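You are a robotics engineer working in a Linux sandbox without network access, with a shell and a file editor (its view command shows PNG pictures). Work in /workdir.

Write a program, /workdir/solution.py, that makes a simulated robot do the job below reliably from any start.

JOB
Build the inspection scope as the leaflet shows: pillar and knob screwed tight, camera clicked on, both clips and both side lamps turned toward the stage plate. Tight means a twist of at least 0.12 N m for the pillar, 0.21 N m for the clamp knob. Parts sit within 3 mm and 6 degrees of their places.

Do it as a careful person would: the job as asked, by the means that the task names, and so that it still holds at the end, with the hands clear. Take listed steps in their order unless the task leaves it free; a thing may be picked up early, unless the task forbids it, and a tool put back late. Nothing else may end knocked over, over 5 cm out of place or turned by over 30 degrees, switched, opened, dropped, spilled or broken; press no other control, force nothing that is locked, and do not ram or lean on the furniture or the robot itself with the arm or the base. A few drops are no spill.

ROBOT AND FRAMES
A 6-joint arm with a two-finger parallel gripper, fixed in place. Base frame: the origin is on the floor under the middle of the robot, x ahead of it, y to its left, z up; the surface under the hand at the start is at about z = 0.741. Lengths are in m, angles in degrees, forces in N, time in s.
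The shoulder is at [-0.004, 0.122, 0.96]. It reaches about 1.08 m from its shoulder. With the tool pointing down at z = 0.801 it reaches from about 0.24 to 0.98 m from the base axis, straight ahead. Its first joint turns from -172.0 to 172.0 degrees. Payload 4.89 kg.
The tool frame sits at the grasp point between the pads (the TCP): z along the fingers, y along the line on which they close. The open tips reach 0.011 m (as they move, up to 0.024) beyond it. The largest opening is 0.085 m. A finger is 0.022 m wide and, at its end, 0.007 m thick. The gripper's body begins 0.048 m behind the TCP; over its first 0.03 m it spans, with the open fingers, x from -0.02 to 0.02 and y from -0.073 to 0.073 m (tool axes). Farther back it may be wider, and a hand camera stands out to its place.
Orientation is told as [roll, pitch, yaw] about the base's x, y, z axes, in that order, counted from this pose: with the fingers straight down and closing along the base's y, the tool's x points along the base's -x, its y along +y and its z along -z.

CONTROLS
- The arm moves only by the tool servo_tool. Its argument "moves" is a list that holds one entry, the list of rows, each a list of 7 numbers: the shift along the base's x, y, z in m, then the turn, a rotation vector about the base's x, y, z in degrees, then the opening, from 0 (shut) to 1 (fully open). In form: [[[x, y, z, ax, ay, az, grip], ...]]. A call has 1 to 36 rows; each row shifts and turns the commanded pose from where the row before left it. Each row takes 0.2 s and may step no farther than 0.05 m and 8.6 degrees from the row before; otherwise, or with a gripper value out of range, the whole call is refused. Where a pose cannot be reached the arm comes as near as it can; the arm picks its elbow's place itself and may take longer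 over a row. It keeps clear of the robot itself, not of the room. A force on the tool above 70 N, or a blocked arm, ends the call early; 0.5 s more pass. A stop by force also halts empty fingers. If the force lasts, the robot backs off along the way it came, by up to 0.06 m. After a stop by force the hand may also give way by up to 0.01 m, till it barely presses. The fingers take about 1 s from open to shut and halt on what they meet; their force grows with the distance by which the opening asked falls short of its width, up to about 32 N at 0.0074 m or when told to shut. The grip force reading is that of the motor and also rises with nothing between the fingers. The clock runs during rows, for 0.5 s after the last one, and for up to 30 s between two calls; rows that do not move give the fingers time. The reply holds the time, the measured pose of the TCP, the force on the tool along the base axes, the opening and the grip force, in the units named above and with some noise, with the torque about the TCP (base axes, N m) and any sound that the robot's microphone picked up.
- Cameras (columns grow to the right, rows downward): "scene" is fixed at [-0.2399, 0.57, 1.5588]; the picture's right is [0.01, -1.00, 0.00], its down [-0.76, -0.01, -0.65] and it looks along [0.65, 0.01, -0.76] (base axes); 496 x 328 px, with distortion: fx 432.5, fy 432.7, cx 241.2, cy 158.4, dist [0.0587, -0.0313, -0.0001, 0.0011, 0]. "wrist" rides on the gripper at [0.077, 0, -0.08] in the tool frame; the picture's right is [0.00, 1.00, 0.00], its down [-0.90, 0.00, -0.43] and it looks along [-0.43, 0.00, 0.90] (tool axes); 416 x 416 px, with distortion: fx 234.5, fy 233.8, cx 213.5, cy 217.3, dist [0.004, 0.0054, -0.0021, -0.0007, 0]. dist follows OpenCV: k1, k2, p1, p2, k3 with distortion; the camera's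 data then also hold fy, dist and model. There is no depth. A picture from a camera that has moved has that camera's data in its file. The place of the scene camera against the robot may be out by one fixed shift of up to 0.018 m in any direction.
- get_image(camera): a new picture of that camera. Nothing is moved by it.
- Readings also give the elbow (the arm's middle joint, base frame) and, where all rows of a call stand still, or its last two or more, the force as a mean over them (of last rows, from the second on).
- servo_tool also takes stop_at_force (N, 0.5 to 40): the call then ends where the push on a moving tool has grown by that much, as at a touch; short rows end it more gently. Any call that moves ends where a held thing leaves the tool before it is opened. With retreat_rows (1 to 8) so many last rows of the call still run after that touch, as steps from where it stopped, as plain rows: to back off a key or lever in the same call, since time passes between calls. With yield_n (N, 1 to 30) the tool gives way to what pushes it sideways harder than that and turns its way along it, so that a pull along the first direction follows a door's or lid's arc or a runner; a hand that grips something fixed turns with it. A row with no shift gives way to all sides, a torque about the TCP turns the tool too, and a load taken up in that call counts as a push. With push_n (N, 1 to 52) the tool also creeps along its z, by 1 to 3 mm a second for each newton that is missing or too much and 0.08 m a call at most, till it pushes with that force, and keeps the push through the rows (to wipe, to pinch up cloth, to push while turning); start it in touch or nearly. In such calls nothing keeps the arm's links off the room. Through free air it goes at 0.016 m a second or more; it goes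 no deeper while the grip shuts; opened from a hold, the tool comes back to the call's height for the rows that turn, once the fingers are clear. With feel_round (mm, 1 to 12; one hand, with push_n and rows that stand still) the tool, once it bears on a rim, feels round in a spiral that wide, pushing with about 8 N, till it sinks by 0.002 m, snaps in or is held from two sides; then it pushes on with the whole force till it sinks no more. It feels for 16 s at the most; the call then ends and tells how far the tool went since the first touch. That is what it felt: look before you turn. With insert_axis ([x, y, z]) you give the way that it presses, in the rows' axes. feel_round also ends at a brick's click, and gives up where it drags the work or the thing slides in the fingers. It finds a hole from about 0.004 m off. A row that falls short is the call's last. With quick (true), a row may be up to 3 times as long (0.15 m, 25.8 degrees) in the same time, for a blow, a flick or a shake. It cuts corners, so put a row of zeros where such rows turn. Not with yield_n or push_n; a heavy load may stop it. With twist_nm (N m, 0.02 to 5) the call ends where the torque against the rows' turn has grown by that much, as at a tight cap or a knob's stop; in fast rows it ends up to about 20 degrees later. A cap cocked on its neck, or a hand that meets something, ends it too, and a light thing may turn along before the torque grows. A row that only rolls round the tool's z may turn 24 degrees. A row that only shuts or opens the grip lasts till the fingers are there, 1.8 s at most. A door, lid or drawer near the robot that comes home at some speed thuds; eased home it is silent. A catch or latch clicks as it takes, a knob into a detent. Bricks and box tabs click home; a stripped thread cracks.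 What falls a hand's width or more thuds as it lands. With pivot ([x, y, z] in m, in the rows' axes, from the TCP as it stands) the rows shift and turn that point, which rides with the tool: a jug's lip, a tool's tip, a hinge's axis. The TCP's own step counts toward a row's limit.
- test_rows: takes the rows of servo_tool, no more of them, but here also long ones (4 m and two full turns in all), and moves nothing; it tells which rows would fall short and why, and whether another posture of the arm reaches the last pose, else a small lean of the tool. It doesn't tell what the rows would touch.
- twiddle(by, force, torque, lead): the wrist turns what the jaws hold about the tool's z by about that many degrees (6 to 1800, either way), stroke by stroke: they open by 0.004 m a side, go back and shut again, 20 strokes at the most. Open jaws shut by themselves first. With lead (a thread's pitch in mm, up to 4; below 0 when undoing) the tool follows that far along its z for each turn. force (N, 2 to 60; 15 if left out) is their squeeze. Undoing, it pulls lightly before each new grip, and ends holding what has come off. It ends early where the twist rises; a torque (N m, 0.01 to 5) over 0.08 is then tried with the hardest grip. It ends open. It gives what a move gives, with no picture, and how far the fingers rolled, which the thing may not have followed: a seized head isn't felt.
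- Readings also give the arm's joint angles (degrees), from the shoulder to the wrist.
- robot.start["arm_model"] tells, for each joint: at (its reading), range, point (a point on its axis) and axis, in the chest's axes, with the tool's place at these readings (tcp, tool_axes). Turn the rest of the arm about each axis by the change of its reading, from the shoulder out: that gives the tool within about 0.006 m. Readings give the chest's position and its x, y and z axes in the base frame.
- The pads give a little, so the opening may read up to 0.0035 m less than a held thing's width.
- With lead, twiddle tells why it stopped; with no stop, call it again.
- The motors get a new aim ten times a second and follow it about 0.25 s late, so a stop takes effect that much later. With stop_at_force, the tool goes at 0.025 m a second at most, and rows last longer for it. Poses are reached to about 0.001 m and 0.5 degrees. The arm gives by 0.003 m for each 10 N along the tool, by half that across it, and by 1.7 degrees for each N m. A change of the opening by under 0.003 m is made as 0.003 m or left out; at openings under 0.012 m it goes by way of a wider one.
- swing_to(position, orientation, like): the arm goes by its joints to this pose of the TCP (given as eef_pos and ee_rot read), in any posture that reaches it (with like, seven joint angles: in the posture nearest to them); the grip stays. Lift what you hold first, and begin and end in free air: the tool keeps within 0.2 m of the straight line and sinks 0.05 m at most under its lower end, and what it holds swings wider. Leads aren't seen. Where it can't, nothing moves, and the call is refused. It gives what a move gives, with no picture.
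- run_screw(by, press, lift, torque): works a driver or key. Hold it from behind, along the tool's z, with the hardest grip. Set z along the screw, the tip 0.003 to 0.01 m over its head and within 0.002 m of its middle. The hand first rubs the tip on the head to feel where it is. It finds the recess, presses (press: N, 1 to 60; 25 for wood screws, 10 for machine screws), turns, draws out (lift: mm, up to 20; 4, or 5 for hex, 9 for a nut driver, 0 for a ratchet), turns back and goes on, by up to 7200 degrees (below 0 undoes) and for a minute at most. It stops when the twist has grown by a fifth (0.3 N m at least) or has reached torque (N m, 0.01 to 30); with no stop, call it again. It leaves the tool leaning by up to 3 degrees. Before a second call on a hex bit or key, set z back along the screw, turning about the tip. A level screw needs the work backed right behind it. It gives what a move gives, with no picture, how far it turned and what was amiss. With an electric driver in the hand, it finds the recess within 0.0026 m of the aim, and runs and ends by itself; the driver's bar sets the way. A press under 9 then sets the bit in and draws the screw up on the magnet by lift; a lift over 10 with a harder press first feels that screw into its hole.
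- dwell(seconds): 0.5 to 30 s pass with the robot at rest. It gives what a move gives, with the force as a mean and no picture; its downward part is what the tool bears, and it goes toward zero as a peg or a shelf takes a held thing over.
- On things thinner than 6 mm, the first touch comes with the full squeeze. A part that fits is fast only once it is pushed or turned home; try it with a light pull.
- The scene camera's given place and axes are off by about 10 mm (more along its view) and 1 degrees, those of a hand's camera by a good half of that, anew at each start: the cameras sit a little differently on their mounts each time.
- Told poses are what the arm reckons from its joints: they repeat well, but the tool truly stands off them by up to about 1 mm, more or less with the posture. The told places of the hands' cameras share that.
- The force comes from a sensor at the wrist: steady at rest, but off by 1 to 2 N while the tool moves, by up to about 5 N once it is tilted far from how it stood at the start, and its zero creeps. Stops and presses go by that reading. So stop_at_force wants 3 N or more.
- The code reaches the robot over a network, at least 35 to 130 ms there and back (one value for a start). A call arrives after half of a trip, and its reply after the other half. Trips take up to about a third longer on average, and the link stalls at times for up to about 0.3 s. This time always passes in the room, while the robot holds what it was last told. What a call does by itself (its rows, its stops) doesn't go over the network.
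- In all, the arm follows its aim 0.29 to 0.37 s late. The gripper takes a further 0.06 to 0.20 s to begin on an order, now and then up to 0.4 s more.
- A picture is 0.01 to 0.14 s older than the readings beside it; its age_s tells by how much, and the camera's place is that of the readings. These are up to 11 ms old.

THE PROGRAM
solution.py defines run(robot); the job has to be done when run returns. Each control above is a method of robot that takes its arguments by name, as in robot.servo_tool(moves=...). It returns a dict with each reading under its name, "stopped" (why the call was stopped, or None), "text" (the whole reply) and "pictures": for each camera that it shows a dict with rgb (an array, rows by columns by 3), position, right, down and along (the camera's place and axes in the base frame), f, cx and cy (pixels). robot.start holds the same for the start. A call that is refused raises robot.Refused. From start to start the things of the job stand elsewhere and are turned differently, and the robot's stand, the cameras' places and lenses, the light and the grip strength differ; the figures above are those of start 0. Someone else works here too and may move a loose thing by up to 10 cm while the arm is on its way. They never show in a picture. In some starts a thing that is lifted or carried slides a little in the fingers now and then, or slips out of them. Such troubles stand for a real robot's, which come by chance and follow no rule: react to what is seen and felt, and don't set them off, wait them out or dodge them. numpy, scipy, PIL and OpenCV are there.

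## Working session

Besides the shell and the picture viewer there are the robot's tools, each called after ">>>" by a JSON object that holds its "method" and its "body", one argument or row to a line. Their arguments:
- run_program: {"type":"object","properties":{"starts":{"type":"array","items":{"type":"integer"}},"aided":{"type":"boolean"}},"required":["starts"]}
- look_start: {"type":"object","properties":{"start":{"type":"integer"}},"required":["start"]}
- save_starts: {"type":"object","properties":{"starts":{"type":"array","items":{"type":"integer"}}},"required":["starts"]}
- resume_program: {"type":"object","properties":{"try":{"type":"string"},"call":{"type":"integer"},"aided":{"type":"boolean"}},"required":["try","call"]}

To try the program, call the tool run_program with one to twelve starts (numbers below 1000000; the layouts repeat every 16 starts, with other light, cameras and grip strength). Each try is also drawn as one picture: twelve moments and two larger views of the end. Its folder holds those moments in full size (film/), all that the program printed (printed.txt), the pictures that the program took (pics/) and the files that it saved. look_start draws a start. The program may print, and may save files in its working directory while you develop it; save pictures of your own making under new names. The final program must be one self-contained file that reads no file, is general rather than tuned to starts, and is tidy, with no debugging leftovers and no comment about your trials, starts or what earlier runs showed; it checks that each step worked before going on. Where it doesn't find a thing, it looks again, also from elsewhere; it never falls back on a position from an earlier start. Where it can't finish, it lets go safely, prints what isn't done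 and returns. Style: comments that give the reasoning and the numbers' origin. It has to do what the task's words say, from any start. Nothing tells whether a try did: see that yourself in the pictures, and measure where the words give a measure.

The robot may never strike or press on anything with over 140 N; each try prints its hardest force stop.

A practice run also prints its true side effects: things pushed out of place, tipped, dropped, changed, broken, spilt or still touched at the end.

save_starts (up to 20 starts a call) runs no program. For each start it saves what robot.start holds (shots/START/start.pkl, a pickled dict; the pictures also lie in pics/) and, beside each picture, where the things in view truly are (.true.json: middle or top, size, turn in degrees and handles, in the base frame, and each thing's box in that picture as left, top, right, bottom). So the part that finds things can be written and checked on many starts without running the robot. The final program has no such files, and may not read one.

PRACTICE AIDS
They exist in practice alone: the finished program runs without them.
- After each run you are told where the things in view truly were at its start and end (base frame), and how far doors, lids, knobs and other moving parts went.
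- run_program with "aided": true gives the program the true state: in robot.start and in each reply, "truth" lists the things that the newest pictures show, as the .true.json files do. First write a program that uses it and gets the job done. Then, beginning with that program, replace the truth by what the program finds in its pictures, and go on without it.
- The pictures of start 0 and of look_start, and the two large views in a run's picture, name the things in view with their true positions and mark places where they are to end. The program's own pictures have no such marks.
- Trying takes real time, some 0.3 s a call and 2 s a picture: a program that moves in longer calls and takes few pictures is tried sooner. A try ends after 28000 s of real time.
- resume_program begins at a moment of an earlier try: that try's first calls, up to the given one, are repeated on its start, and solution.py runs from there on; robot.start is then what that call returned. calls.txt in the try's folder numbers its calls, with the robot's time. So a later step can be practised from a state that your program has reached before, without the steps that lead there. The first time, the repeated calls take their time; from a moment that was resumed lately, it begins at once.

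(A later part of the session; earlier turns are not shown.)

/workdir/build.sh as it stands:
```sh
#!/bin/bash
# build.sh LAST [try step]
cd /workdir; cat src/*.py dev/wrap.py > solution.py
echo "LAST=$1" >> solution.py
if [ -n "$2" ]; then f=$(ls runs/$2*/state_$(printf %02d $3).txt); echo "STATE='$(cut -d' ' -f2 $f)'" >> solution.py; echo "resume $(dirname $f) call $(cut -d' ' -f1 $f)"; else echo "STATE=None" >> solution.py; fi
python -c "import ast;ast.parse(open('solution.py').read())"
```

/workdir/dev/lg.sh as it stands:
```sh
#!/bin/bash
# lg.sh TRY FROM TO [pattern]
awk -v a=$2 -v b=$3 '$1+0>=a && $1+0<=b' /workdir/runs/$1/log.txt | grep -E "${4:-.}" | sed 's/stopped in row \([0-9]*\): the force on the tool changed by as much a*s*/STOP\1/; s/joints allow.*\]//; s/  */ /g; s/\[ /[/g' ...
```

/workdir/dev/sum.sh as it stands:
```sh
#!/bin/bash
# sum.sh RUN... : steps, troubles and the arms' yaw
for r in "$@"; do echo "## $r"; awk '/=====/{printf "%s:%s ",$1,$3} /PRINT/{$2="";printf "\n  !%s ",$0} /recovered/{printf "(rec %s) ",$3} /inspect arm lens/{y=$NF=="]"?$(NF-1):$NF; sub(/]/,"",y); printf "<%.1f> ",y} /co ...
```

```bash
cd /workdir && cat src/85_job.py
```

```text
# ---------------------------------------------------------------- building

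STIFFNESS = 6.7 / MM          # of the arm across the tool, as stated, in N per m
TIGHTER = 1.5                 # times the torque asked for: the wrist reads it to about 0.03 N m


def pecks(sight):
    """Offsets to try when a part lands on a rim, the likeliest first: a honeycomb finer than any
    chamfer is wide. A flat view leaves the aim less sure along the line of sight."""
    along = unit(sight * (1, 1, 0))
    doubt = 0.7 + 1.3 * (1 - sight[2] ** 2) ** 2
    grid = sorted(((i + j % 2 / 2, 0.87 * j) for i in range(-6, 7) for j in range(-4, 5)),
                  key=lambda p: np.hypot(p[0] / doubt, p[1] / 0.7))
    return [(u * along + v * np.cross(Z, along)) * 0.9 * MM for u, v in grid[:37]]


class Builder:
    def __init__(self, robot):
        self.robot, self.arm = robot, Arm(robot)
        self.bench = Bench(self.arm)
        self.hand = Hand(self.arm, self.bench)
        self.final = False          # whether the held part is on its way to its seat, or only to a free spot
        self.failures = 0           # how often it has failed to get there

    def built(self, name):
        return next(b for b in self.bench.built if b.name == name)

    def seat_of(self, step):
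        seat = self.bench.base.T @ step.seat
        if step.mate in (None, "pillar"):
            return seat
        lens_arm = self.built("lens arm")                   # the rest rides on it
        return turned(seat, self.seat_of(lens_arm.step), -self.askew(lens_arm))

    def goals(self, step):
        """The poses in which a part may go in, with prices: one that must be turned later costs more."""
        price = 0.0 if step.name in ROUND else 1.5
        yaws = range(0, 360, 15) if step.name in ROUND | {"clip", "lamp"} else [0]
        return [(self.seat_of(step) @ turn(Z, yaw) @ shift(z=step.drop), price * (yaw != 0)) for yaw in yaws]

    # ------------------------------------------------------------ lining up

    def sight_base(self, views):
        """Refits the base with all that is on it; one view alone moves it less readily."""
        bench, mm = self.bench, 2 if len(views) > 1 else 0.5
        others = [b for b in bench.around(bench.base) if b not in bench.built]
        fit(bench.base, views, others, spread((mm, mm, mm / 2), (0.1, 0.1, mm / 2)), aligned(bench.base.T, Z), (6, 3, 2, 2), bench.built)

    def aims(self, step, yaw, view):
        """For each rim, the pose at seat level in line with which the part passes it, from a new view."""
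        bench = self.bench
        self.sight_base([view])
        self.hand.sight(view)
        seat = self.seat_of(step)
        if step.mate:
            mate = self.built(step.mate)
            probe = Body(mate.shape, mate.T)
            fit(probe, [view], bench.around(mate), spread((0.4, 0.4, 0.1), (0.02, 0.02, 0.3)), reaches=(2, 2))
            at = apply(inv(mate.step.seat), step.seat[:3, 3] + Z * step.rims[-1])
            seat = moved(seat, (apply(probe.T, at) - seat[:3, 3]) * (1, 1, 0))
        seat = seat @ turn(Z, yaw_of(inv(seat) @ aligned(self.hand.part, seat[:3, 2])) if step.name in ROUND else yaw)
        if len(step.rims) == 1:
            return [seat]
        rod = self.built("rod")                             # it leans in its socket
        probe = Body(rod.shape, rod.T)
        weight = spread_about(rod.T @ shift(z=0.011), rod, (0.2, 0.2, 0.1), (1, 1, 0.1))
        fit(probe, [view], bench.around(rod), weight, reaches=(6, 3, 2))
        return [moved(seat, (apply(probe.T, (0, 0, 0.132)) - apply(seat, (0, 0.03, step.rims[0]))) * (1, 1, 0)), seat]

    def line_up(self, step, goal):
        """Brings the part to 4 mm over its first rim, seeing it and the base in the same pictures."""
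        hand, bench, arm = self.hand, self.bench, self.arm
        yaw = yaw_of(inv(self.seat_of(step)) @ goal)
        hand.carry(goal)
        for k in range(5):
            view = bench.checked(arm.picture())
            if bench.base.doubted:
                raise Trouble("the base has moved")
            before = arm.in_hand
            aims = self.aims(step, yaw, view)
            if k > 1 and np.linalg.norm((arm.in_hand - before)[:3, 3]) < 0.6 * MM:
                break
            if not hand.as_planned() and hand.suited([(aims[-1] @ shift(z=step.drop + MM), 0.0)], 0.0) is None:
                raise Trouble("it has shifted in the fingers")
            hover = aims[0] @ shift(z=step.rims[0] + 0.004)
            hand.move(moved(hover, Z * max(0.0, (hand.part - hover)[2, 3])), 0.004, rest=2)
            if hand.move(hover, 0.004, rest=3, stop_at_force=5):
                raise Trouble("it met something on the way down")
            arm.recentre()
        return aims

    # ------------------------------------------------------------ putting in

    def height(self, aim):
        return (inv(aim) @ self.hand.part)[2, 3]

    def pass_rim(self, aim, rim, free, depth=4 * MM):
        """Feels the part over a rim: it is told to go some 3 mm lower, so the arm's give presses it
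        on with 10 N at most unless it goes in. Gives the aim at which it went in."""
        hand, arm = self.hand, self.arm
        landings = []
        for offset in pecks(unit((hand.part - arm.tool @ LENS)[:3, 3])):
            for _ in range(3):
                at = moved(aim, offset)
                hand.move(moved(at, Z * (rim + 1.5 * MM)), 0.002, rest=1)
                hand.move(moved(at, Z * (rim - depth)), 0.001, rest=4)
                force = (arm.feel() - free)[:3]
                if force[2] < 2.5:
                    return moved(at, force * (1, 1, 0) / STIFFNESS)
                landings.append(self.height(aim))
                rim, depth = max(landings[-3:]), 3 * MM
                hand.move(moved(at, Z * (rim + 1.5 * MM)), 0.002)
                if np.linalg.norm(force[:2]) < 0.35 * force[2] and landings[-1] > rim - 0.6 * MM:
                    break
                offset = offset + unit(force * (1, 1, 0)) * 0.5 * MM      # a chamfer points the way
        raise Trouble("it doesn't go in")

    def lower(self, step, goal, floor):
        """Feels the part in, and down until it bears at about a height over its seat. Gives its aim
        and what the wrist reads in free air."""
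        hand, arm = self.hand, self.arm
        aims = self.line_up(step, goal)
        free, aim = arm.feel(), aims[0]
        for aim, rim in zip(aims, step.rims):
            if rim > floor + step.drop + 5 * MM:
                aim = self.pass_rim(aim, rim, free)
        for _ in range(4):
            near = floor + step.drop + 0.004
            if self.height(aim) < near + 0.002 or not hand.move(aim @ shift(z=near), 0.003, 2, stop_at_force=8):
                hand.move(aim @ shift(z=floor - 0.004), 0.0008, rest=3, stop_at_force=6)
            if self.height(aim) < floor + step.drop + 2.2 * MM:
                return aim, free
            aim = self.pass_rim(aim, self.height(aim), free, 3 * MM)
        raise Trouble("it doesn't go home")

    def press(self, free, most):
        """Pushes down ever harder, by some 2.5 N a call, until a snap is heard, the push has reached
        most or the pads slide. Tells whether it snapped."""
        arm, pushes = self.arm, [-np.inf] * 3
        while not arm.heard("snap") and pushes[-1] < most and not pushes[-3] + 1.5 > pushes[-1] > 8 and len(pushes) < 30:
            arm.line(moved(arm.aim, -Z * 1.2 * MM), rest=3)
            pushes.append((arm.feel() - free)[2])
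        snapped = arm.heard("snap")
        arm.line(moved(arm.tool, -Z * 0.3 * MM), rest=2)
        return snapped

    def click(self, step, goal):
        """Presses the camera on. Where the pads slide before it snaps, the shut fingers press on its top."""
        hand, arm = self.hand, self.arm
        _, free = self.lower(step, goal, 0.002)
        snapped = self.press(free, 32)
        camera = hand.let_go()
        if self.confirm(step, camera) and not snapped:
            top = pose(apply(camera.T, (0, 0, 0.046)), (camera.T @ hand.grasp.T)[:3, :3]) @ shift(z=-tip_reach(0))
            arm.grip(0)
            arm.travel(moved(top, Z * 0.015), self.bench.terrain())
            free = arm.feel()
            arm.line(moved(top, -Z * 0.003), 0.001, rest=2, stop_at_force=5)
            snapped = self.press(free, 40)
            arm.line(moved(top, Z * 0.03), 0.005)
            arm.grip(FULL)
            if not snapped:
                print("No click was heard from the camera, though it was pressed on with 40 N.")

    def in_thread(self, step):
        """Whether the held part may have caught its thread: lifting it would lift the base."""
        off = inv(self.seat_of(step)) @ self.hand.part
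        return bool(step.torque) and np.linalg.norm(off[:2, 3]) < 4.5 * MM and off[2, 3] < step.thread - MM and tilt_of(off) < 7

    def screw(self, step, undo=0):
        """Screws the held part tight, or undoes it by so many degrees."""
        hand, arm = self.hand, self.arm
        if hand.grasp.T[2, 2] > -0.999:
            return self.strokes(step, undo)
        if not hand.as_planned():                           # take it anew, along its axis
            straight = aligned(hand.part, Z) @ hand.grasp.T
            arm.grip(hand.grasp.width + GAP, rest=2)
            arm.line(straight, 0.003, rest=2)
            hand.seat(inv(hand.grasp.T), self.bench.held)
        if undo:
            return arm.took(self.robot.twiddle(by=-undo, force=32, torque=3 * step.torque, lead=-step.pitch / MM))
        for _ in range(5):
            reply = arm.took(self.robot.twiddle(by=1800, force=15, torque=TIGHTER * step.torque, lead=step.pitch / MM))
            if "torque" in (reply["stopped"] or ""):
                return
        raise Trouble("it doesn't get tight")

    def strokes(self, step, undo):
        """Screws with a leaning tool, where the arm can't stand it straight: the hand swings round the
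        screw's axis, and takes hold anew for each stroke. The axis is known to a millimetre only, which
        would drag the base; so at each of its halts the hand learns to give way to the side."""
        hand, arm, terrain = self.hand, self.arm, self.bench.terrain()
        sense = 1 if undo else -1
        axis, start, width = aligned(hand.part, Z), arm.tool, hand.grasp.width
        angles = np.arange(-75, 76, 15)
        sinks = -MM, max(0.0, self.height(self.seat_of(step)))
        tools = np.array([[turned(start, axis, sense * a, sink) for a in angles] for sink in sinks])
        good = np.isfinite(awkwardness(arm.kinematics, terrain, tools, 0.0).sum(0) + crowding(tools[1], terrain, width))
        first = angles[~good & (angles < 0)].max(initial=-90) + 15
        last = angles[~good & (angles > 0)].min(initial=90) - 15
        if last - first < 30:
            raise Trouble("the hand has no room to swing")
        halts = np.linspace(first, last, 1 + int(np.ceil((last - first) / 30)))
        give, free, a, rolled, firm = np.zeros((len(halts), 3)), [], 0, 0, 0

        def swing(b, press):
            sink = press - sense * step.pitch * rolled / 360
            arm.follow([moved(turned(start, axis, sense * c, sink), [np.interp(c, halts, g) for g in give.T])
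                        for c in np.linspace(a, b, 2 + int(abs(b - a) / 8))[1:]], rest=2)
            return b

        for k in itertools.cycle(range(1, len(halts))):
            if k == 1:
                arm.grip(width + GAP, rest=2)
                free.append(arm.feel())
                a = swing(first, -0.5 * MM)
                free.append(arm.feel())
                arm.grip(0, rest=2)
            a, rolled = swing(halts[k], 0.3 * MM), rolled + halts[k] - a
            force, torque = np.split(arm.feel() - np.median(free[-6:], axis=0), 2)
            twist = (torque + np.cross((arm.tool - axis)[:3, 3], force))[2]
            give[k:None if len(free) == 2 else k + 1] += 0.7 * force * (1, 1, 0) / STIFFNESS
            SPY.note("stroke", round(rolled), round(a), np.round(force, 1), round(twist, 2))
            # The pads slip at about 0.25 N m on the pillar and 0.3 on the knob, which spares the threads.
            firm += twist > step.torque + 0.03
            if rolled >= undo if undo else twist > step.torque + 0.07 or firm > 2:
                return
            if rolled > 360 * (step.thread / step.pitch + 2.5):
                raise Trouble("it doesn't get tight")

    # ------------------------------------------------------------ checking

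    def inspect(self, body, views, guesses=()):
        """Fits a part on the base to views from two sides, or up to four where it is hard to make out.
        guesses: other poses to begin from, in the base's frame."""
        bench, size = self.bench, body.shape.radius
        guesses = [inv(bench.base.T) @ body.T, *guesses]
        for k in range(4):
            views += bench.looks([body.middle], 0.14 + size, apart=views, size=size + 0.03)
            if len(views) > 1:
                self.sight_base(views)
                fits = []
                for T in guesses:
                    body.T = bench.base.T @ T
                    fit(body, views, bench.around(body), spread_about(pose(body.middle), body, (2, 2, 1), 3), reaches=(6, 3, 2))
                    fits.append((likeness(body, views, bench.around(body)), body.T))
                body.likeness, body.T = max(fits, key=lambda pair: pair[0])
                if body.likeness > LIKELY:
                    break
        body.doubted, body.seat = False, inv(bench.base.T) @ body.T

    def inspect_arms(self):
        views = []
        for body in map(self.built, ("lens arm", "ring lamp")):
            self.inspect(body, views, [body.step.seat @ turn(Z, yaw) for yaw in range(-9, 10, 2)])

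    def confirm(self, step, body):
        """Looks whether a part that left the hand sits in its seat. If not, it is loose or missing again."""
        bench = self.bench
        if body.name != step.name or np.linalg.norm((body.T - self.seat_of(step))[:2, 3]) > 0.02:
            bench.lose(body)
            return False
        bench.loose.append(body)
        views = [bench.checked(self.arm.picture())]
        self.inspect(body, views)
        seat = self.seat_of(step)
        if body.likeness < SURE:                            # it may have stuck on its way, or slid on
            yaw = yaw_of(inv(seat) @ body.T)
            poses = [seat @ turn(Z, yaw + a) for a in (range(0, 360, 10) if step.name in ("clip", "lamp") else [0])]
            for T in scan(body.shape, poses, np.arange(0, step.rims[0] + 0.004, MM)[:, None] * Z, views, 3):
                probe = Body(body.shape, T)
                fit(probe, views, bench.around(body), spread_about(pose(probe.middle), probe, 2, 3), reaches=(4, 2))
                probe.likeness = likeness(probe, views, bench.around(body))
                if probe.likeness > body.likeness + 0.1:
                    body.T, body.likeness = probe.T, probe.likeness
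        # The arms droop by 3 degrees until the knob is tight; a plate that lies on its rim leans by 3.
        off, lean = inv(seat) @ body.T, 1.8 if step.name == "plate" else 7
        rise = 0.6 * step.thread or 2.8 * MM
        if body.likeness < GONE:
            bench.lose(body)
        elif abs(off[2, 3]) < rise and np.linalg.norm(off[:2, 3]) < 4.5 * MM and tilt_of(off) < lean:
            bench.loose.remove(body)
            body.step, body.seat = step, inv(bench.base.T) @ body.T
            bench.built.append(body)
        return body in bench.built

    def askew(self, body):
        """The turn that would set a seated part right."""
        return -yaw_of(inv(self.seat_of(body.step)) @ body.T)

    # ------------------------------------------------------------ setting right

    def swivel(self, body, yaw=0.0):
        """Takes hold of a seated part and turns it toward a yaw in its seat, as far as one grasp allows."""
        bench, hand, arm = self.bench, self.hand, self.arm
        bench.update()
        wanted, axis, options = self.askew(body) + yaw, aligned(body.T, Z), []
        for share in (1, 1 / 2, 1 / 3, 1 / 5):
            way = [turned(body.T, axis, a) for a in np.linspace(0, share * wanted, 3 + int(abs(share * wanted) / 12))]
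            grasp = choose_grasp(arm.kinematics, bench.terrain(body), body.name, [(way[0], 0.0)], [(way[-1], 0.0)], 0.01, via=way[1:-1])
            if grasp:
                options.append((grasp.cost + 1 / share, share, grasp))
                if grasp.cost < 6:
                    break
        if not options:
            raise Hopeless(f"there is no way to turn the {body.name}")
        _, share, grasp = min(options, key=lambda option: option[0])
        hand.take(body, grasp)
        axis, start = aligned(hand.part, Z), arm.aim
        angle = yaw - yaw_of(inv(self.seat_of(body.step)) @ hand.part) if share == 1 else share * wanted
        arm.follow([turned(start, axis, a) for a in np.linspace(0, angle, 4 + int(abs(angle) / 3))], 3, stop_at_force=15)

    def turn_knob(self, knob, undo):
        self.bench.update()
        here = [(aligned(knob.T, Z), 0.0)]
        knob.T, grasp = here[0][0], choose_grasp(self.arm.kinematics, self.bench.terrain(knob), knob.name, here, here, 0.01, True)
        if grasp is None:
            raise Hopeless("there is no way to turn the knob")
        self.hand.take(knob, grasp)
        self.screw(knob.step, undo)

    def rework(self, action, body, amount):
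        """Acts on a part that can't leave its seat, and tries again after any trouble."""
        for _ in range(4):
            try:
                return action(body, amount)
            except Trouble as trouble:
                print(f"{body.name}: {trouble}")
            finally:
                if self.bench.held:
                    self.bench.built.append(self.hand.let_go())
                self.inspect(body, [])
        raise Hopeless(f"the {body.name} could not be set right")

    def true_arms(self):
        """The knob drags the arms round as it clamps them, by up to the 7 degrees that the rod's play
        allows. Then it is slackened, and the lens arm is set ahead by as much; the rod takes the ring
        lamp along."""
        knob, lens_arm = self.built("knob"), self.built("lens arm")
        for k in range(6):
            before = self.askew(lens_arm)
            self.inspect_arms()
            if abs(self.askew(lens_arm)) < SWIVELS["lens arm"]:
                return
            ahead = np.clip((self.askew(lens_arm) - before) * (1 if k else 0.25), -1, 6.5)      # the first turns drag most
            self.rework(self.turn_knob, knob, 120)
            self.inspect_arms()
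            self.rework(self.swivel, lens_arm, ahead)
            self.rework(self.turn_knob, knob, 0)
        print("The arms could not be clamped quite straight.")

    # ------------------------------------------------------------ the steps

    def face_front(self, camera):
        """Looks at the camera's sides until it is clear which one bears the label."""
        views = list(camera.views)
        ahead = yaw_of(self.bench.ahead(camera.middle) @ DOWN)
        for azimuth in sorted((yaw_of(camera.T) + 90 * k for k in range(4)), key=lambda a: abs(wrap(a - ahead))):
            views += self.bench.looks([camera.middle], 0.14, like=turn(Z, azimuth) @ turn(Y, -35) @ DOWN, size=0.045)
            camera.T, margin = front_first(camera, views)
            if margin > 0.15:
                return

    def fetch(self, step):
        """Takes a part for the step, or one that is in its way. Tells whether the grasp can place it."""
        bench, kinematics = self.bench, self.arm.kinematics
        for body in [b for b in bench.loose if b.name == step.name]:
            bench.looks([body.middle], 0.3, size=0.15)
            if not bench.examine(body):
                bench.lose(body)
            if bench.missing or any(b.doubted for b in bench.loose):
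                raise Trouble("things have moved")
            if body.name == "camera":
                self.face_front(body)
            grasp, final = plan_move(kinematics, bench.terrain(body), bench.mat, body, self.goals(step),
                                     step.rims[0] + 0.02, bool(step.torque))
            if grasp:
                self.hand.take(body, grasp)
                return final
        for other in sorted(neighbours(body, bench.loose, 0.06), key=lambda b: np.linalg.norm(b.middle - body.middle)):
            terrain = bench.terrain(other)
            spots = free_spots(bench.terrain(), bench.mat, kinematics.foot)
            places = stations(terrain, spots, other.name, other.shape.resting(-other.T[2, :3]))
            grasp = places and choose_grasp(kinematics, terrain, other.name, [(other.T, 0.0)], places, 0.03)
            if grasp and bench.examine(other):
                self.hand.take(other, grasp)
                return False
        raise Hopeless(f"there is no way to take the {step.name}")

    def attempt(self, step):
        """Goes on with a step from wherever the last attempt left it."""
        bench, hand = self.bench, self.hand
        fresh = bench.held is None
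        if fresh:
            bench.update()
            if step.mate == "lens arm":
                self.inspect_arms()
            self.final, self.failures = self.fetch(step), 0
        if self.in_thread(step):
            self.screw(step)
            return self.release(step)
        if not hand.lift():
            return self.confirm(step, hand.let_go())
        if not fresh:
            self.failures += 1
            bench.update()
        planned = fresh and hand.as_planned()
        if not self.final:
            return hand.set_down(hand.grasp.goal) if planned else hand.park()
        goal = hand.grasp.goal if planned else hand.suited(self.goals(step), step.rims[0] + 0.02)
        if goal is None or self.failures > 2:
            return hand.park()
        if step.name == "camera":
            return self.click(step, goal)
        self.lower(step, goal, step.thread)
        if step.torque:
            self.screw(step)
        self.release(step)

    def release(self, step):
        body = self.hand.let_go()
        body.T = moved(body.T, Z * (self.seat_of(step) - body.T)[2, 3])
        self.confirm(step, body)

    def do(self, step):
        for _ in range(16):
            body = next((b for b in self.bench.built if b.step is step), None)
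            try:
                if body is None:
                    self.attempt(step)
                elif body.doubted:
                    self.bench.built.remove(body)
                    self.confirm(step, body)
                elif abs(self.askew(body)) > SWIVELS.get(step.name, 360):
                    self.swivel(body)
                    self.confirm(step, self.hand.let_go())
                else:
                    return self.true_arms() if step.name == "knob" else None
            except Trouble as trouble:
                print(f"{step.name}: {trouble}")
        raise Hopeless(f"the {step.name} could not be fitted")

    def retire(self, step):
        """Leaves the hand empty and well clear of everything."""
        bench, hand = self.bench, self.hand
        for _ in range(4):
            try:
                if bench.held and (bench.base and self.in_thread(step) or not hand.lift()):
                    hand.let_go()
                elif bench.held:
                    hand.park()
                return self.arm.travel(told_pose(self.robot.start), bench.terrain())
            except Trouble as trouble:
                print(f"Clearing the hand: {trouble}")


def run(robot):
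    builder, step = Builder(robot), STEPS[0]
    try:
        builder.bench.survey(View(robot.start["pictures"]["scene"]))
        for step in STEPS:
            builder.do(step)
        print("The scope is built.")
    except Exception as cause:                              # whatever it is, the hand must still be cleared
        print(f"Not done: {', '.join(s.name for s in STEPS[STEPS.index(step):])} ({cause}).")
    builder.retire(step)
```

```bash
cd /workdir && ./build.sh 16
```

```text
(no output)
```

>>> {"method": "run_program", "body": {
  "starts": [17,28,24,30]
}}

```text
start 17: the program ran to its end; ended at 897 s after 389 calls; force stops 0; side effects: none; picture: runs/023_start17/film.png
truly, at the start (base frame, m): scope base middle [0.45, 0.518, 0.76], turned -46.0 degrees; stage plate middle [0.267, 0.558, 0.746], turned 123.0 degrees; stage clip middle [0.703, 0.24, 0.747], turned -22.0 degrees; side lamp middle [0.785, 0.351, 0.753], turned -64.0 degrees; stage clip middle [0.219, 0.589, 0.747], turned -126.0 degrees; side lamp middle [0.558, 0.134, 0.753], turned 122.0 degrees; guide rod middle [0.675, 0.38, 0.813], turned -45.0 degrees; long sleeve middle [0.757, 0.266, 0.771], turned -121.0 degrees; short sleeve middle [0.639, 0.146, 0.756], turned 100.0 degrees; ring lamp middle [0.38, 0.671, 0.751], turned -57.0 degrees; lens arm middle [0.173, 0.683, 0.753], turned 178.0 degrees; top washer middle [0.571, 0.187, 0.757], turned -45.0 degrees; zoom lens middle [0.149, 0.536, 0.789], turned 25.0 degrees; camera adapter middle [0.438, 0.296, 0.767], turned -23.0 degrees; pillar middle [0.72, 0.335, 0.821], turned -45.0 degrees; clamp knob middle [0.779, 0.44, 0.755], turned -56.0 degrees
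truly, at the end (base frame, m): scope base middle [0.45, 0.518, 0.76], turned -45.0 degrees; stage plate middle [0.434, 0.503, 0.76], turned 103.0 degrees; stage clip middle [0.409, 0.528, 0.767], turned -46.0 degrees; side lamp middle [0.785, 0.351, 0.753], turned -64.0 degrees; stage clip middle [0.458, 0.478, 0.767], turned 135.0 degrees; side lamp middle [0.557, 0.134, 0.753], turned 122.0 degrees; guide rod middle [0.512, 0.581, 0.822], turned -55.0 degrees; long sleeve middle [0.491, 0.559, 0.786], turned -71.0 degrees; short sleeve middle [0.491, 0.559, 0.85], turned 164.0 degrees; ring lamp middle [0.464, 0.532, 0.824], turned -45.0 degrees; lens arm middle [0.195, 0.729, 0.753], turned -178.0 degrees; top washer middle [0.571, 0.187, 0.757], turned -45.0 degrees; zoom lens middle [0.149, 0.536, 0.789], turned 25.0 degrees; camera adapter middle [0.438, 0.296, 0.767], turned -23.0 degrees; pillar middle [0.491, 0.559, 0.83], turned 10.0 degrees; clamp knob middle [0.779, 0.44, 0.755], turned -56.0 degrees
FAILED at 8 lens arm <run_path>.Hopeless: there is no way to take the lens arm

start 28: the program ran to its end; ended at 2414 s after 1181 calls; force stops 0; side effects: none; picture: runs/023_start28/film.png
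truly, at the start (base frame, m): scope base middle [0.593, 0.678, 0.76], turned -54.0 degrees; stage plate middle [0.497, 0.491, 0.746], turned -133.0 degrees; stage clip middle [0.674, 0.209, 0.75], turned 49.0 degrees; side lamp middle [0.749, 0.25, 0.747], turned 111.0 degrees; stage clip middle [0.441, 0.598, 0.75], turned 134.0 degrees; side lamp middle [0.775, 0.321, 0.75], turned -76.0 degrees; guide rod middle [0.781, 0.486, 0.813], turned -45.0 degrees; long sleeve middle [0.868, 0.574, 0.772], turned -117.0 degrees; short sleeve middle [0.54, 0.309, 0.757], turned 23.0 degrees; ring lamp middle [0.4, 0.753, 0.751], turned -55.0 degrees; lens arm middle [0.392, 0.935, 0.753], turned 163.0 degrees; top washer middle [0.677, 0.293, 0.757], turned -45.0 degrees; zoom lens middle [0.318, 0.599, 0.789], turned 15.0 degrees; camera adapter middle [0.616, 0.256, 0.762], turned 13.0 degrees; pillar middle [0.826, 0.441, 0.821], turned -45.0 degrees; clamp knob middle [0.402, 0.486, 0.755], turned -44.0 degrees
truly, at the end (base frame, m): scope base middle [0.593, 0.678, 0.76], turned -54.0 degrees; stage plate middle [0.575, 0.665, 0.76], turned -176.0 degrees; stage clip middle [0.554, 0.693, 0.767], turned -54.0 degrees; side lamp middle [0.572, 0.732, 0.792], turned -88.0 degrees; stage clip middle [0.596, 0.636, 0.767], turned 126.0 degrees; side lamp middle [0.641, 0.641, 0.793], turned 159.0 degrees; guide rod middle [0.664, 0.729, 0.822], turned -109.0 degrees; long sleeve middle [0.64, 0.712, 0.786], turned -153.0 degrees; short sleeve middle [0.64, 0.711, 0.849], turned 34.0 degrees; ring lamp middle [0.608, 0.689, 0.825], turned -55.0 degrees; lens arm middle [0.613, 0.691, 0.875], turned -54.0 degrees; top washer middle [0.64, 0.711, 0.889], turned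 125.0 degrees; zoom lens middle [0.575, 0.663, 0.884], turned 174.0 degrees; camera adapter middle [0.575, 0.663, 0.933], turned -148.0 degrees; clamp knob middle [0.64, 0.712, 0.905], turned -68.0 degrees; video camera middle [0.575, 0.663, 0.972], turned -54.0 degrees

start 24: the program ran to its end; ended at 1794 s after 782 calls; force stops 0; side effects: none; picture: runs/023_start24/film.png
truly, at the start (base frame, m): scope base middle [0.514, 0.669, 0.76], turned -47.0 degrees; stage plate middle [0.437, 0.921, 0.746], turned 93.0 degrees; stage clip middle [0.417, 0.548, 0.75], turned 123.0 degrees; side lamp middle [0.701, 0.614, 0.752], turned 105.0 degrees; stage clip middle [0.581, 0.504, 0.755], turned -95.0 degrees; side lamp middle [0.468, 0.373, 0.747], turned 15.0 degrees; guide rod middle [0.745, 0.522, 0.813], turned -45.0 degrees; long sleeve middle [0.31, 0.631, 0.772], turned 48.0 degrees; short sleeve middle [0.572, 0.303, 0.757], turned -68.0 degrees; ring lamp middle [0.362, 0.79, 0.751], turned -54.0 degrees; lens arm middle [0.207, 0.808, 0.753], turned -27.0 degrees; top washer middle [0.642, 0.328, 0.757], turned -45.0 degrees; zoom lens middle [0.33, 0.542, 0.789], turned -28.0 degrees; camera adapter middle [0.617, 0.433, 0.767], turned -40.0 degrees; pillar middle [0.791, 0.477, 0.821], turned -45.0 degrees; clamp knob middle [0.778, 0.591, 0.755], turned 72.0 degrees
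truly, at the end (base frame, m): scope base middle [0.514, 0.669, 0.76], turned -47.0 degrees; stage plate middle [0.498, 0.654, 0.76], turned -171.0 degrees; side lamp middle [0.487, 0.721, 0.792], turned -82.0 degrees; stage clip middle [0.475, 0.679, 0.767], turned -47.0 degrees; guide rod middle [0.578, 0.729, 0.822], turned -11.0 degrees; long sleeve middle [0.557, 0.708, 0.786], turned 159.0 degrees; short sleeve middle [0.557, 0.708, 0.849], turned 114.0 degrees; ring lamp middle [0.528, 0.682, 0.825], turned -47.0 degrees; lens arm middle [0.532, 0.685, 0.875], turned -47.0 degrees; top washer middle [0.557, 0.709, 0.889], turned -54.0 degrees; zoom lens middle [0.498, 0.653, 0.884], turned 39.0 degrees; camera adapter middle [0.498, 0.653, 0.933], turned 11.0 degrees; clamp knob middle [0.556, 0.708, 0.905], turned 15.0 degrees; video camera middle [0.498, 0.653, 0.973], turned -47.0 degrees

start 30: the program ran to its end; ended at 2338 s after 1040 calls; force stops 0; side effects: none; picture: runs/023_start30/film.png
truly, at the start (base frame, m): scope base middle [0.512, 0.585, 0.76], turned -46.0 degrees; stage plate middle [0.392, 0.47, 0.746], turned -45.0 degrees; stage clip middle [0.458, 0.36, 0.75], turned -13.0 degrees; side lamp middle [0.212, 0.616, 0.749], turned 159.0 degrees; stage clip middle [0.296, 0.463, 0.745], turned 133.0 degrees; side lamp middle [0.647, 0.322, 0.754], turned -53.0 degrees; guide rod middle [0.753, 0.458, 0.813], turned -41.0 degrees; long sleeve middle [0.601, 0.47, 0.777], turned 115.0 degrees; short sleeve middle [0.828, 0.539, 0.757], turned 137.0 degrees; ring lamp middle [0.372, 0.704, 0.751], turned 174.0 degrees; lens arm middle [0.24, 0.839, 0.753], turned 9.0 degrees; top washer middle [0.664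, 0.257, 0.757], turned -41.0 degrees; zoom lens middle [0.193, 0.711, 0.789], turned -152.0 degrees; camera adapter middle [0.755, 0.574, 0.762], turned -132.0 degrees; pillar middle [0.802, 0.416, 0.821], turned -41.0 degrees; clamp knob middle [0.704, 0.339, 0.76], turned -86.0 degrees
truly, at the end (base frame, m): scope base middle [0.512, 0.586, 0.76], turned -46.0 degrees; stage plate middle [0.495, 0.57, 0.76], turned -66.0 degrees; stage clip middle [0.52, 0.546, 0.767], turned 134.0 degrees; side lamp middle [0.483, 0.639, 0.793], turned -80.0 degrees; stage clip middle [0.472, 0.596, 0.767], turned -44.0 degrees; side lamp middle [0.562, 0.557, 0.792], turned 167.0 degrees; guide rod middle [0.575, 0.647, 0.822], turned -142.0 degrees; long sleeve middle [0.553, 0.626, 0.786], turned 102.0 degrees; short sleeve middle [0.553, 0.626, 0.849], turned 96.0 degrees; ring lamp middle [0.525, 0.6, 0.825], turned -47.0 degrees; lens arm middle [0.53, 0.603, 0.875], turned -46.0 degrees; top washer middle [0.554, 0.627, 0.889], turned 39.0 degrees; zoom lens middle [0.496, 0.57, 0.884], turned -48.0 degrees; camera adapter middle [0.496, 0.57, 0.933], turned 65.0 degrees; clamp knob middle [0.553, 0.626, 0.905], turned 3.0 degrees; video camera middle [0.496, 0.57, 0.973], turned -45.0 degrees
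```

```bash
cd /workdir && dev/sum.sh $(ls runs | tail -4)
```

```text
## 023_start17
47:0 84:1 120:2 150:3 184:4 
  !194  clip: things have moved (rec lens) 260:5 316:6 350:7 382:8 

## 023_start24
(rec base) 60:0 111:1 143:2 
  !152  plate: things have moved (rec plate) 198:3 232:4 263:5 294:6 328:7 362:8 396:9 428:10 <-3.4> <-2.0> <1.1> <0.2> 545:11 601:12 660:13 <0.0> 701:14 733:15 END

## 023_start28
(rec base) 85:0 (rec clip) (rec camera) 254:1 290:2 319:3 355:4 386:5 417:6 459:7 492:8 547:9 580:10 <-6.2> <-3.6> <1.3> <-1.7> <0.8> <3.4> <0.2> 893:11 954:12 1065:13 <0.5> 1104:14 1137:15 END

## 023_start30
(rec base) 64:0 115:1 152:2 181:3 215:4 
  !233  clip: things have moved (rec clip) 368:5 
  !385  clip: the grasp missed 535:6 570:7 605:8 639:9 671:10 <-4.6> <-3.5> <1.7> <0.5> 770:11 834:12 918:13 <0.5> 960:14 993:15 END
```

View /workdir/runs/023_start17/film.png

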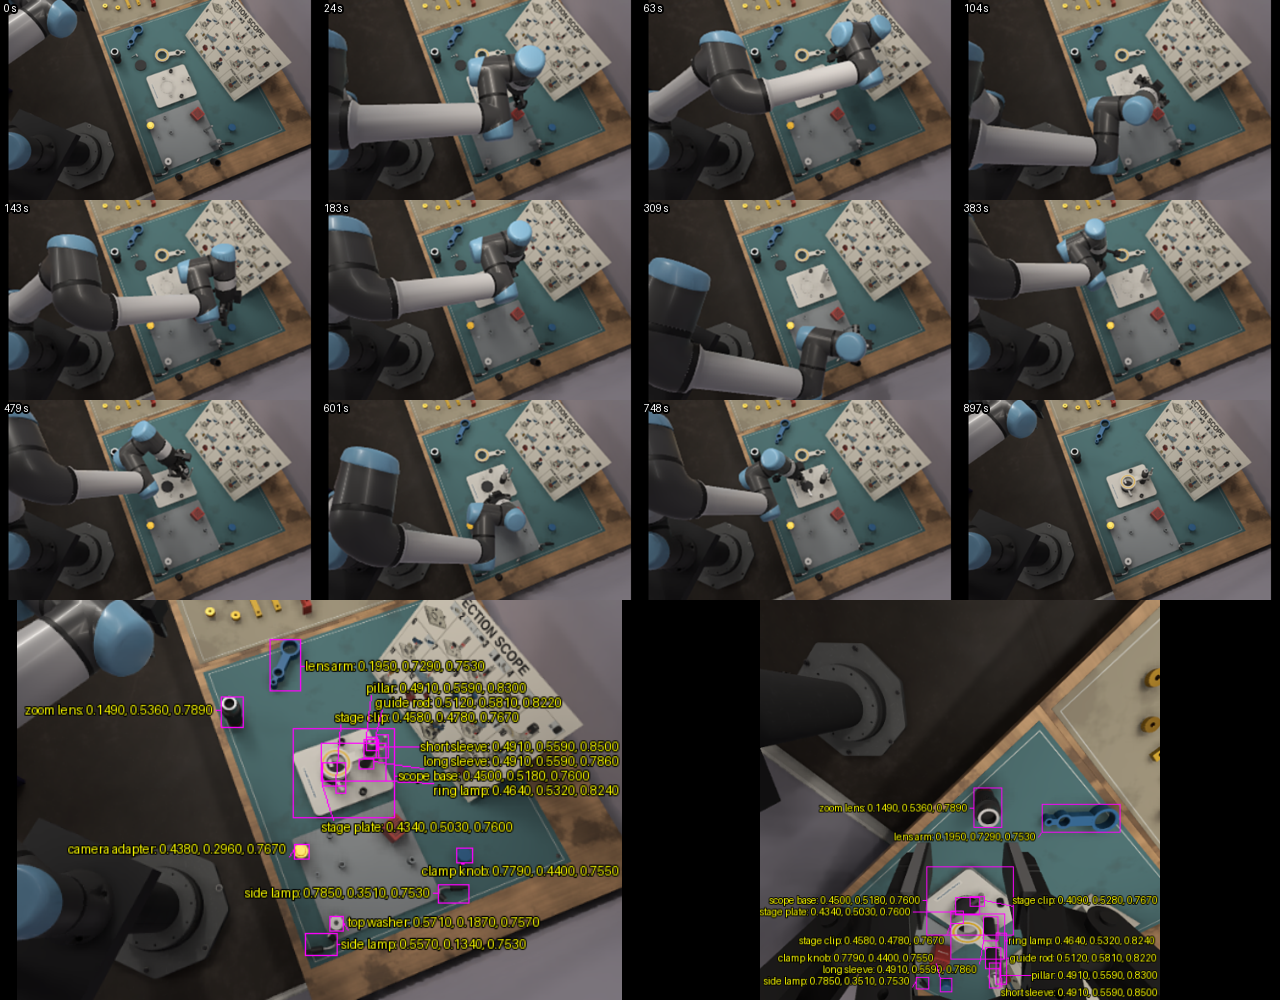

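```bash
cd /workdir && dev/lg.sh 023_start17 380 400 . 200; dev/lg.sh 023_start17 184 262 "PRINT|examine|recov" 160; ls runs/023_start17 | head -30
```

```text
382 confirm short sleeve True 0.73 [0.08 0.56 1.34 1.41 -1.32 90.95]
382 ===== 8 lens arm t=878
388 examine lens arm True 0.68 [0.09 0.01 -0.09 -0.11 -0.25 0.01] tilt 180 [-330. -117. 11.]
388 plan lens arm None False None
388 Traceback (most recent call last):
194 examine clip True 0.44 [0.1 0.34 0.01 -0.24 -0.25 -0.22] tilt 90 [-214. -199. 5.]
194 PRINT clip: things have moved
198 examine lens arm False 0.06 [-30.23 -21.28 21.79 39.27 -175.49 -0.39] tilt 180 [-314. -141. 11.]
210 examine lens arm True 0.70 [-0.01 0.01 0.11 0.03 -0.21 -0. ] tilt 180 [-330. -117. 11.]
210 recovered lens arm
220 examine clip True 0.44 [-0.01 0.02 0.04 0.04 0.13 -0. ] tilt 90 [-214. -199. 5.]
calls.txt
film
film.png
log.txt
o_0038.png
o_0047.png
o_0057.png
o_0066.png
o_0068.png
o_0071.png
o_0074.png
o_0094.png
o_0103.png
o_0105.png
o_0108.png
o_0111.png
o_0126.png
o_0135.png
o_0137.png
o_0140.png
o_0143.png
o_0156.png
o_0165.png
o_0167.png
o_0170.png
o_0173.png
o_0194.png
o_0198.png
o_0210.png
o_0220.png
```

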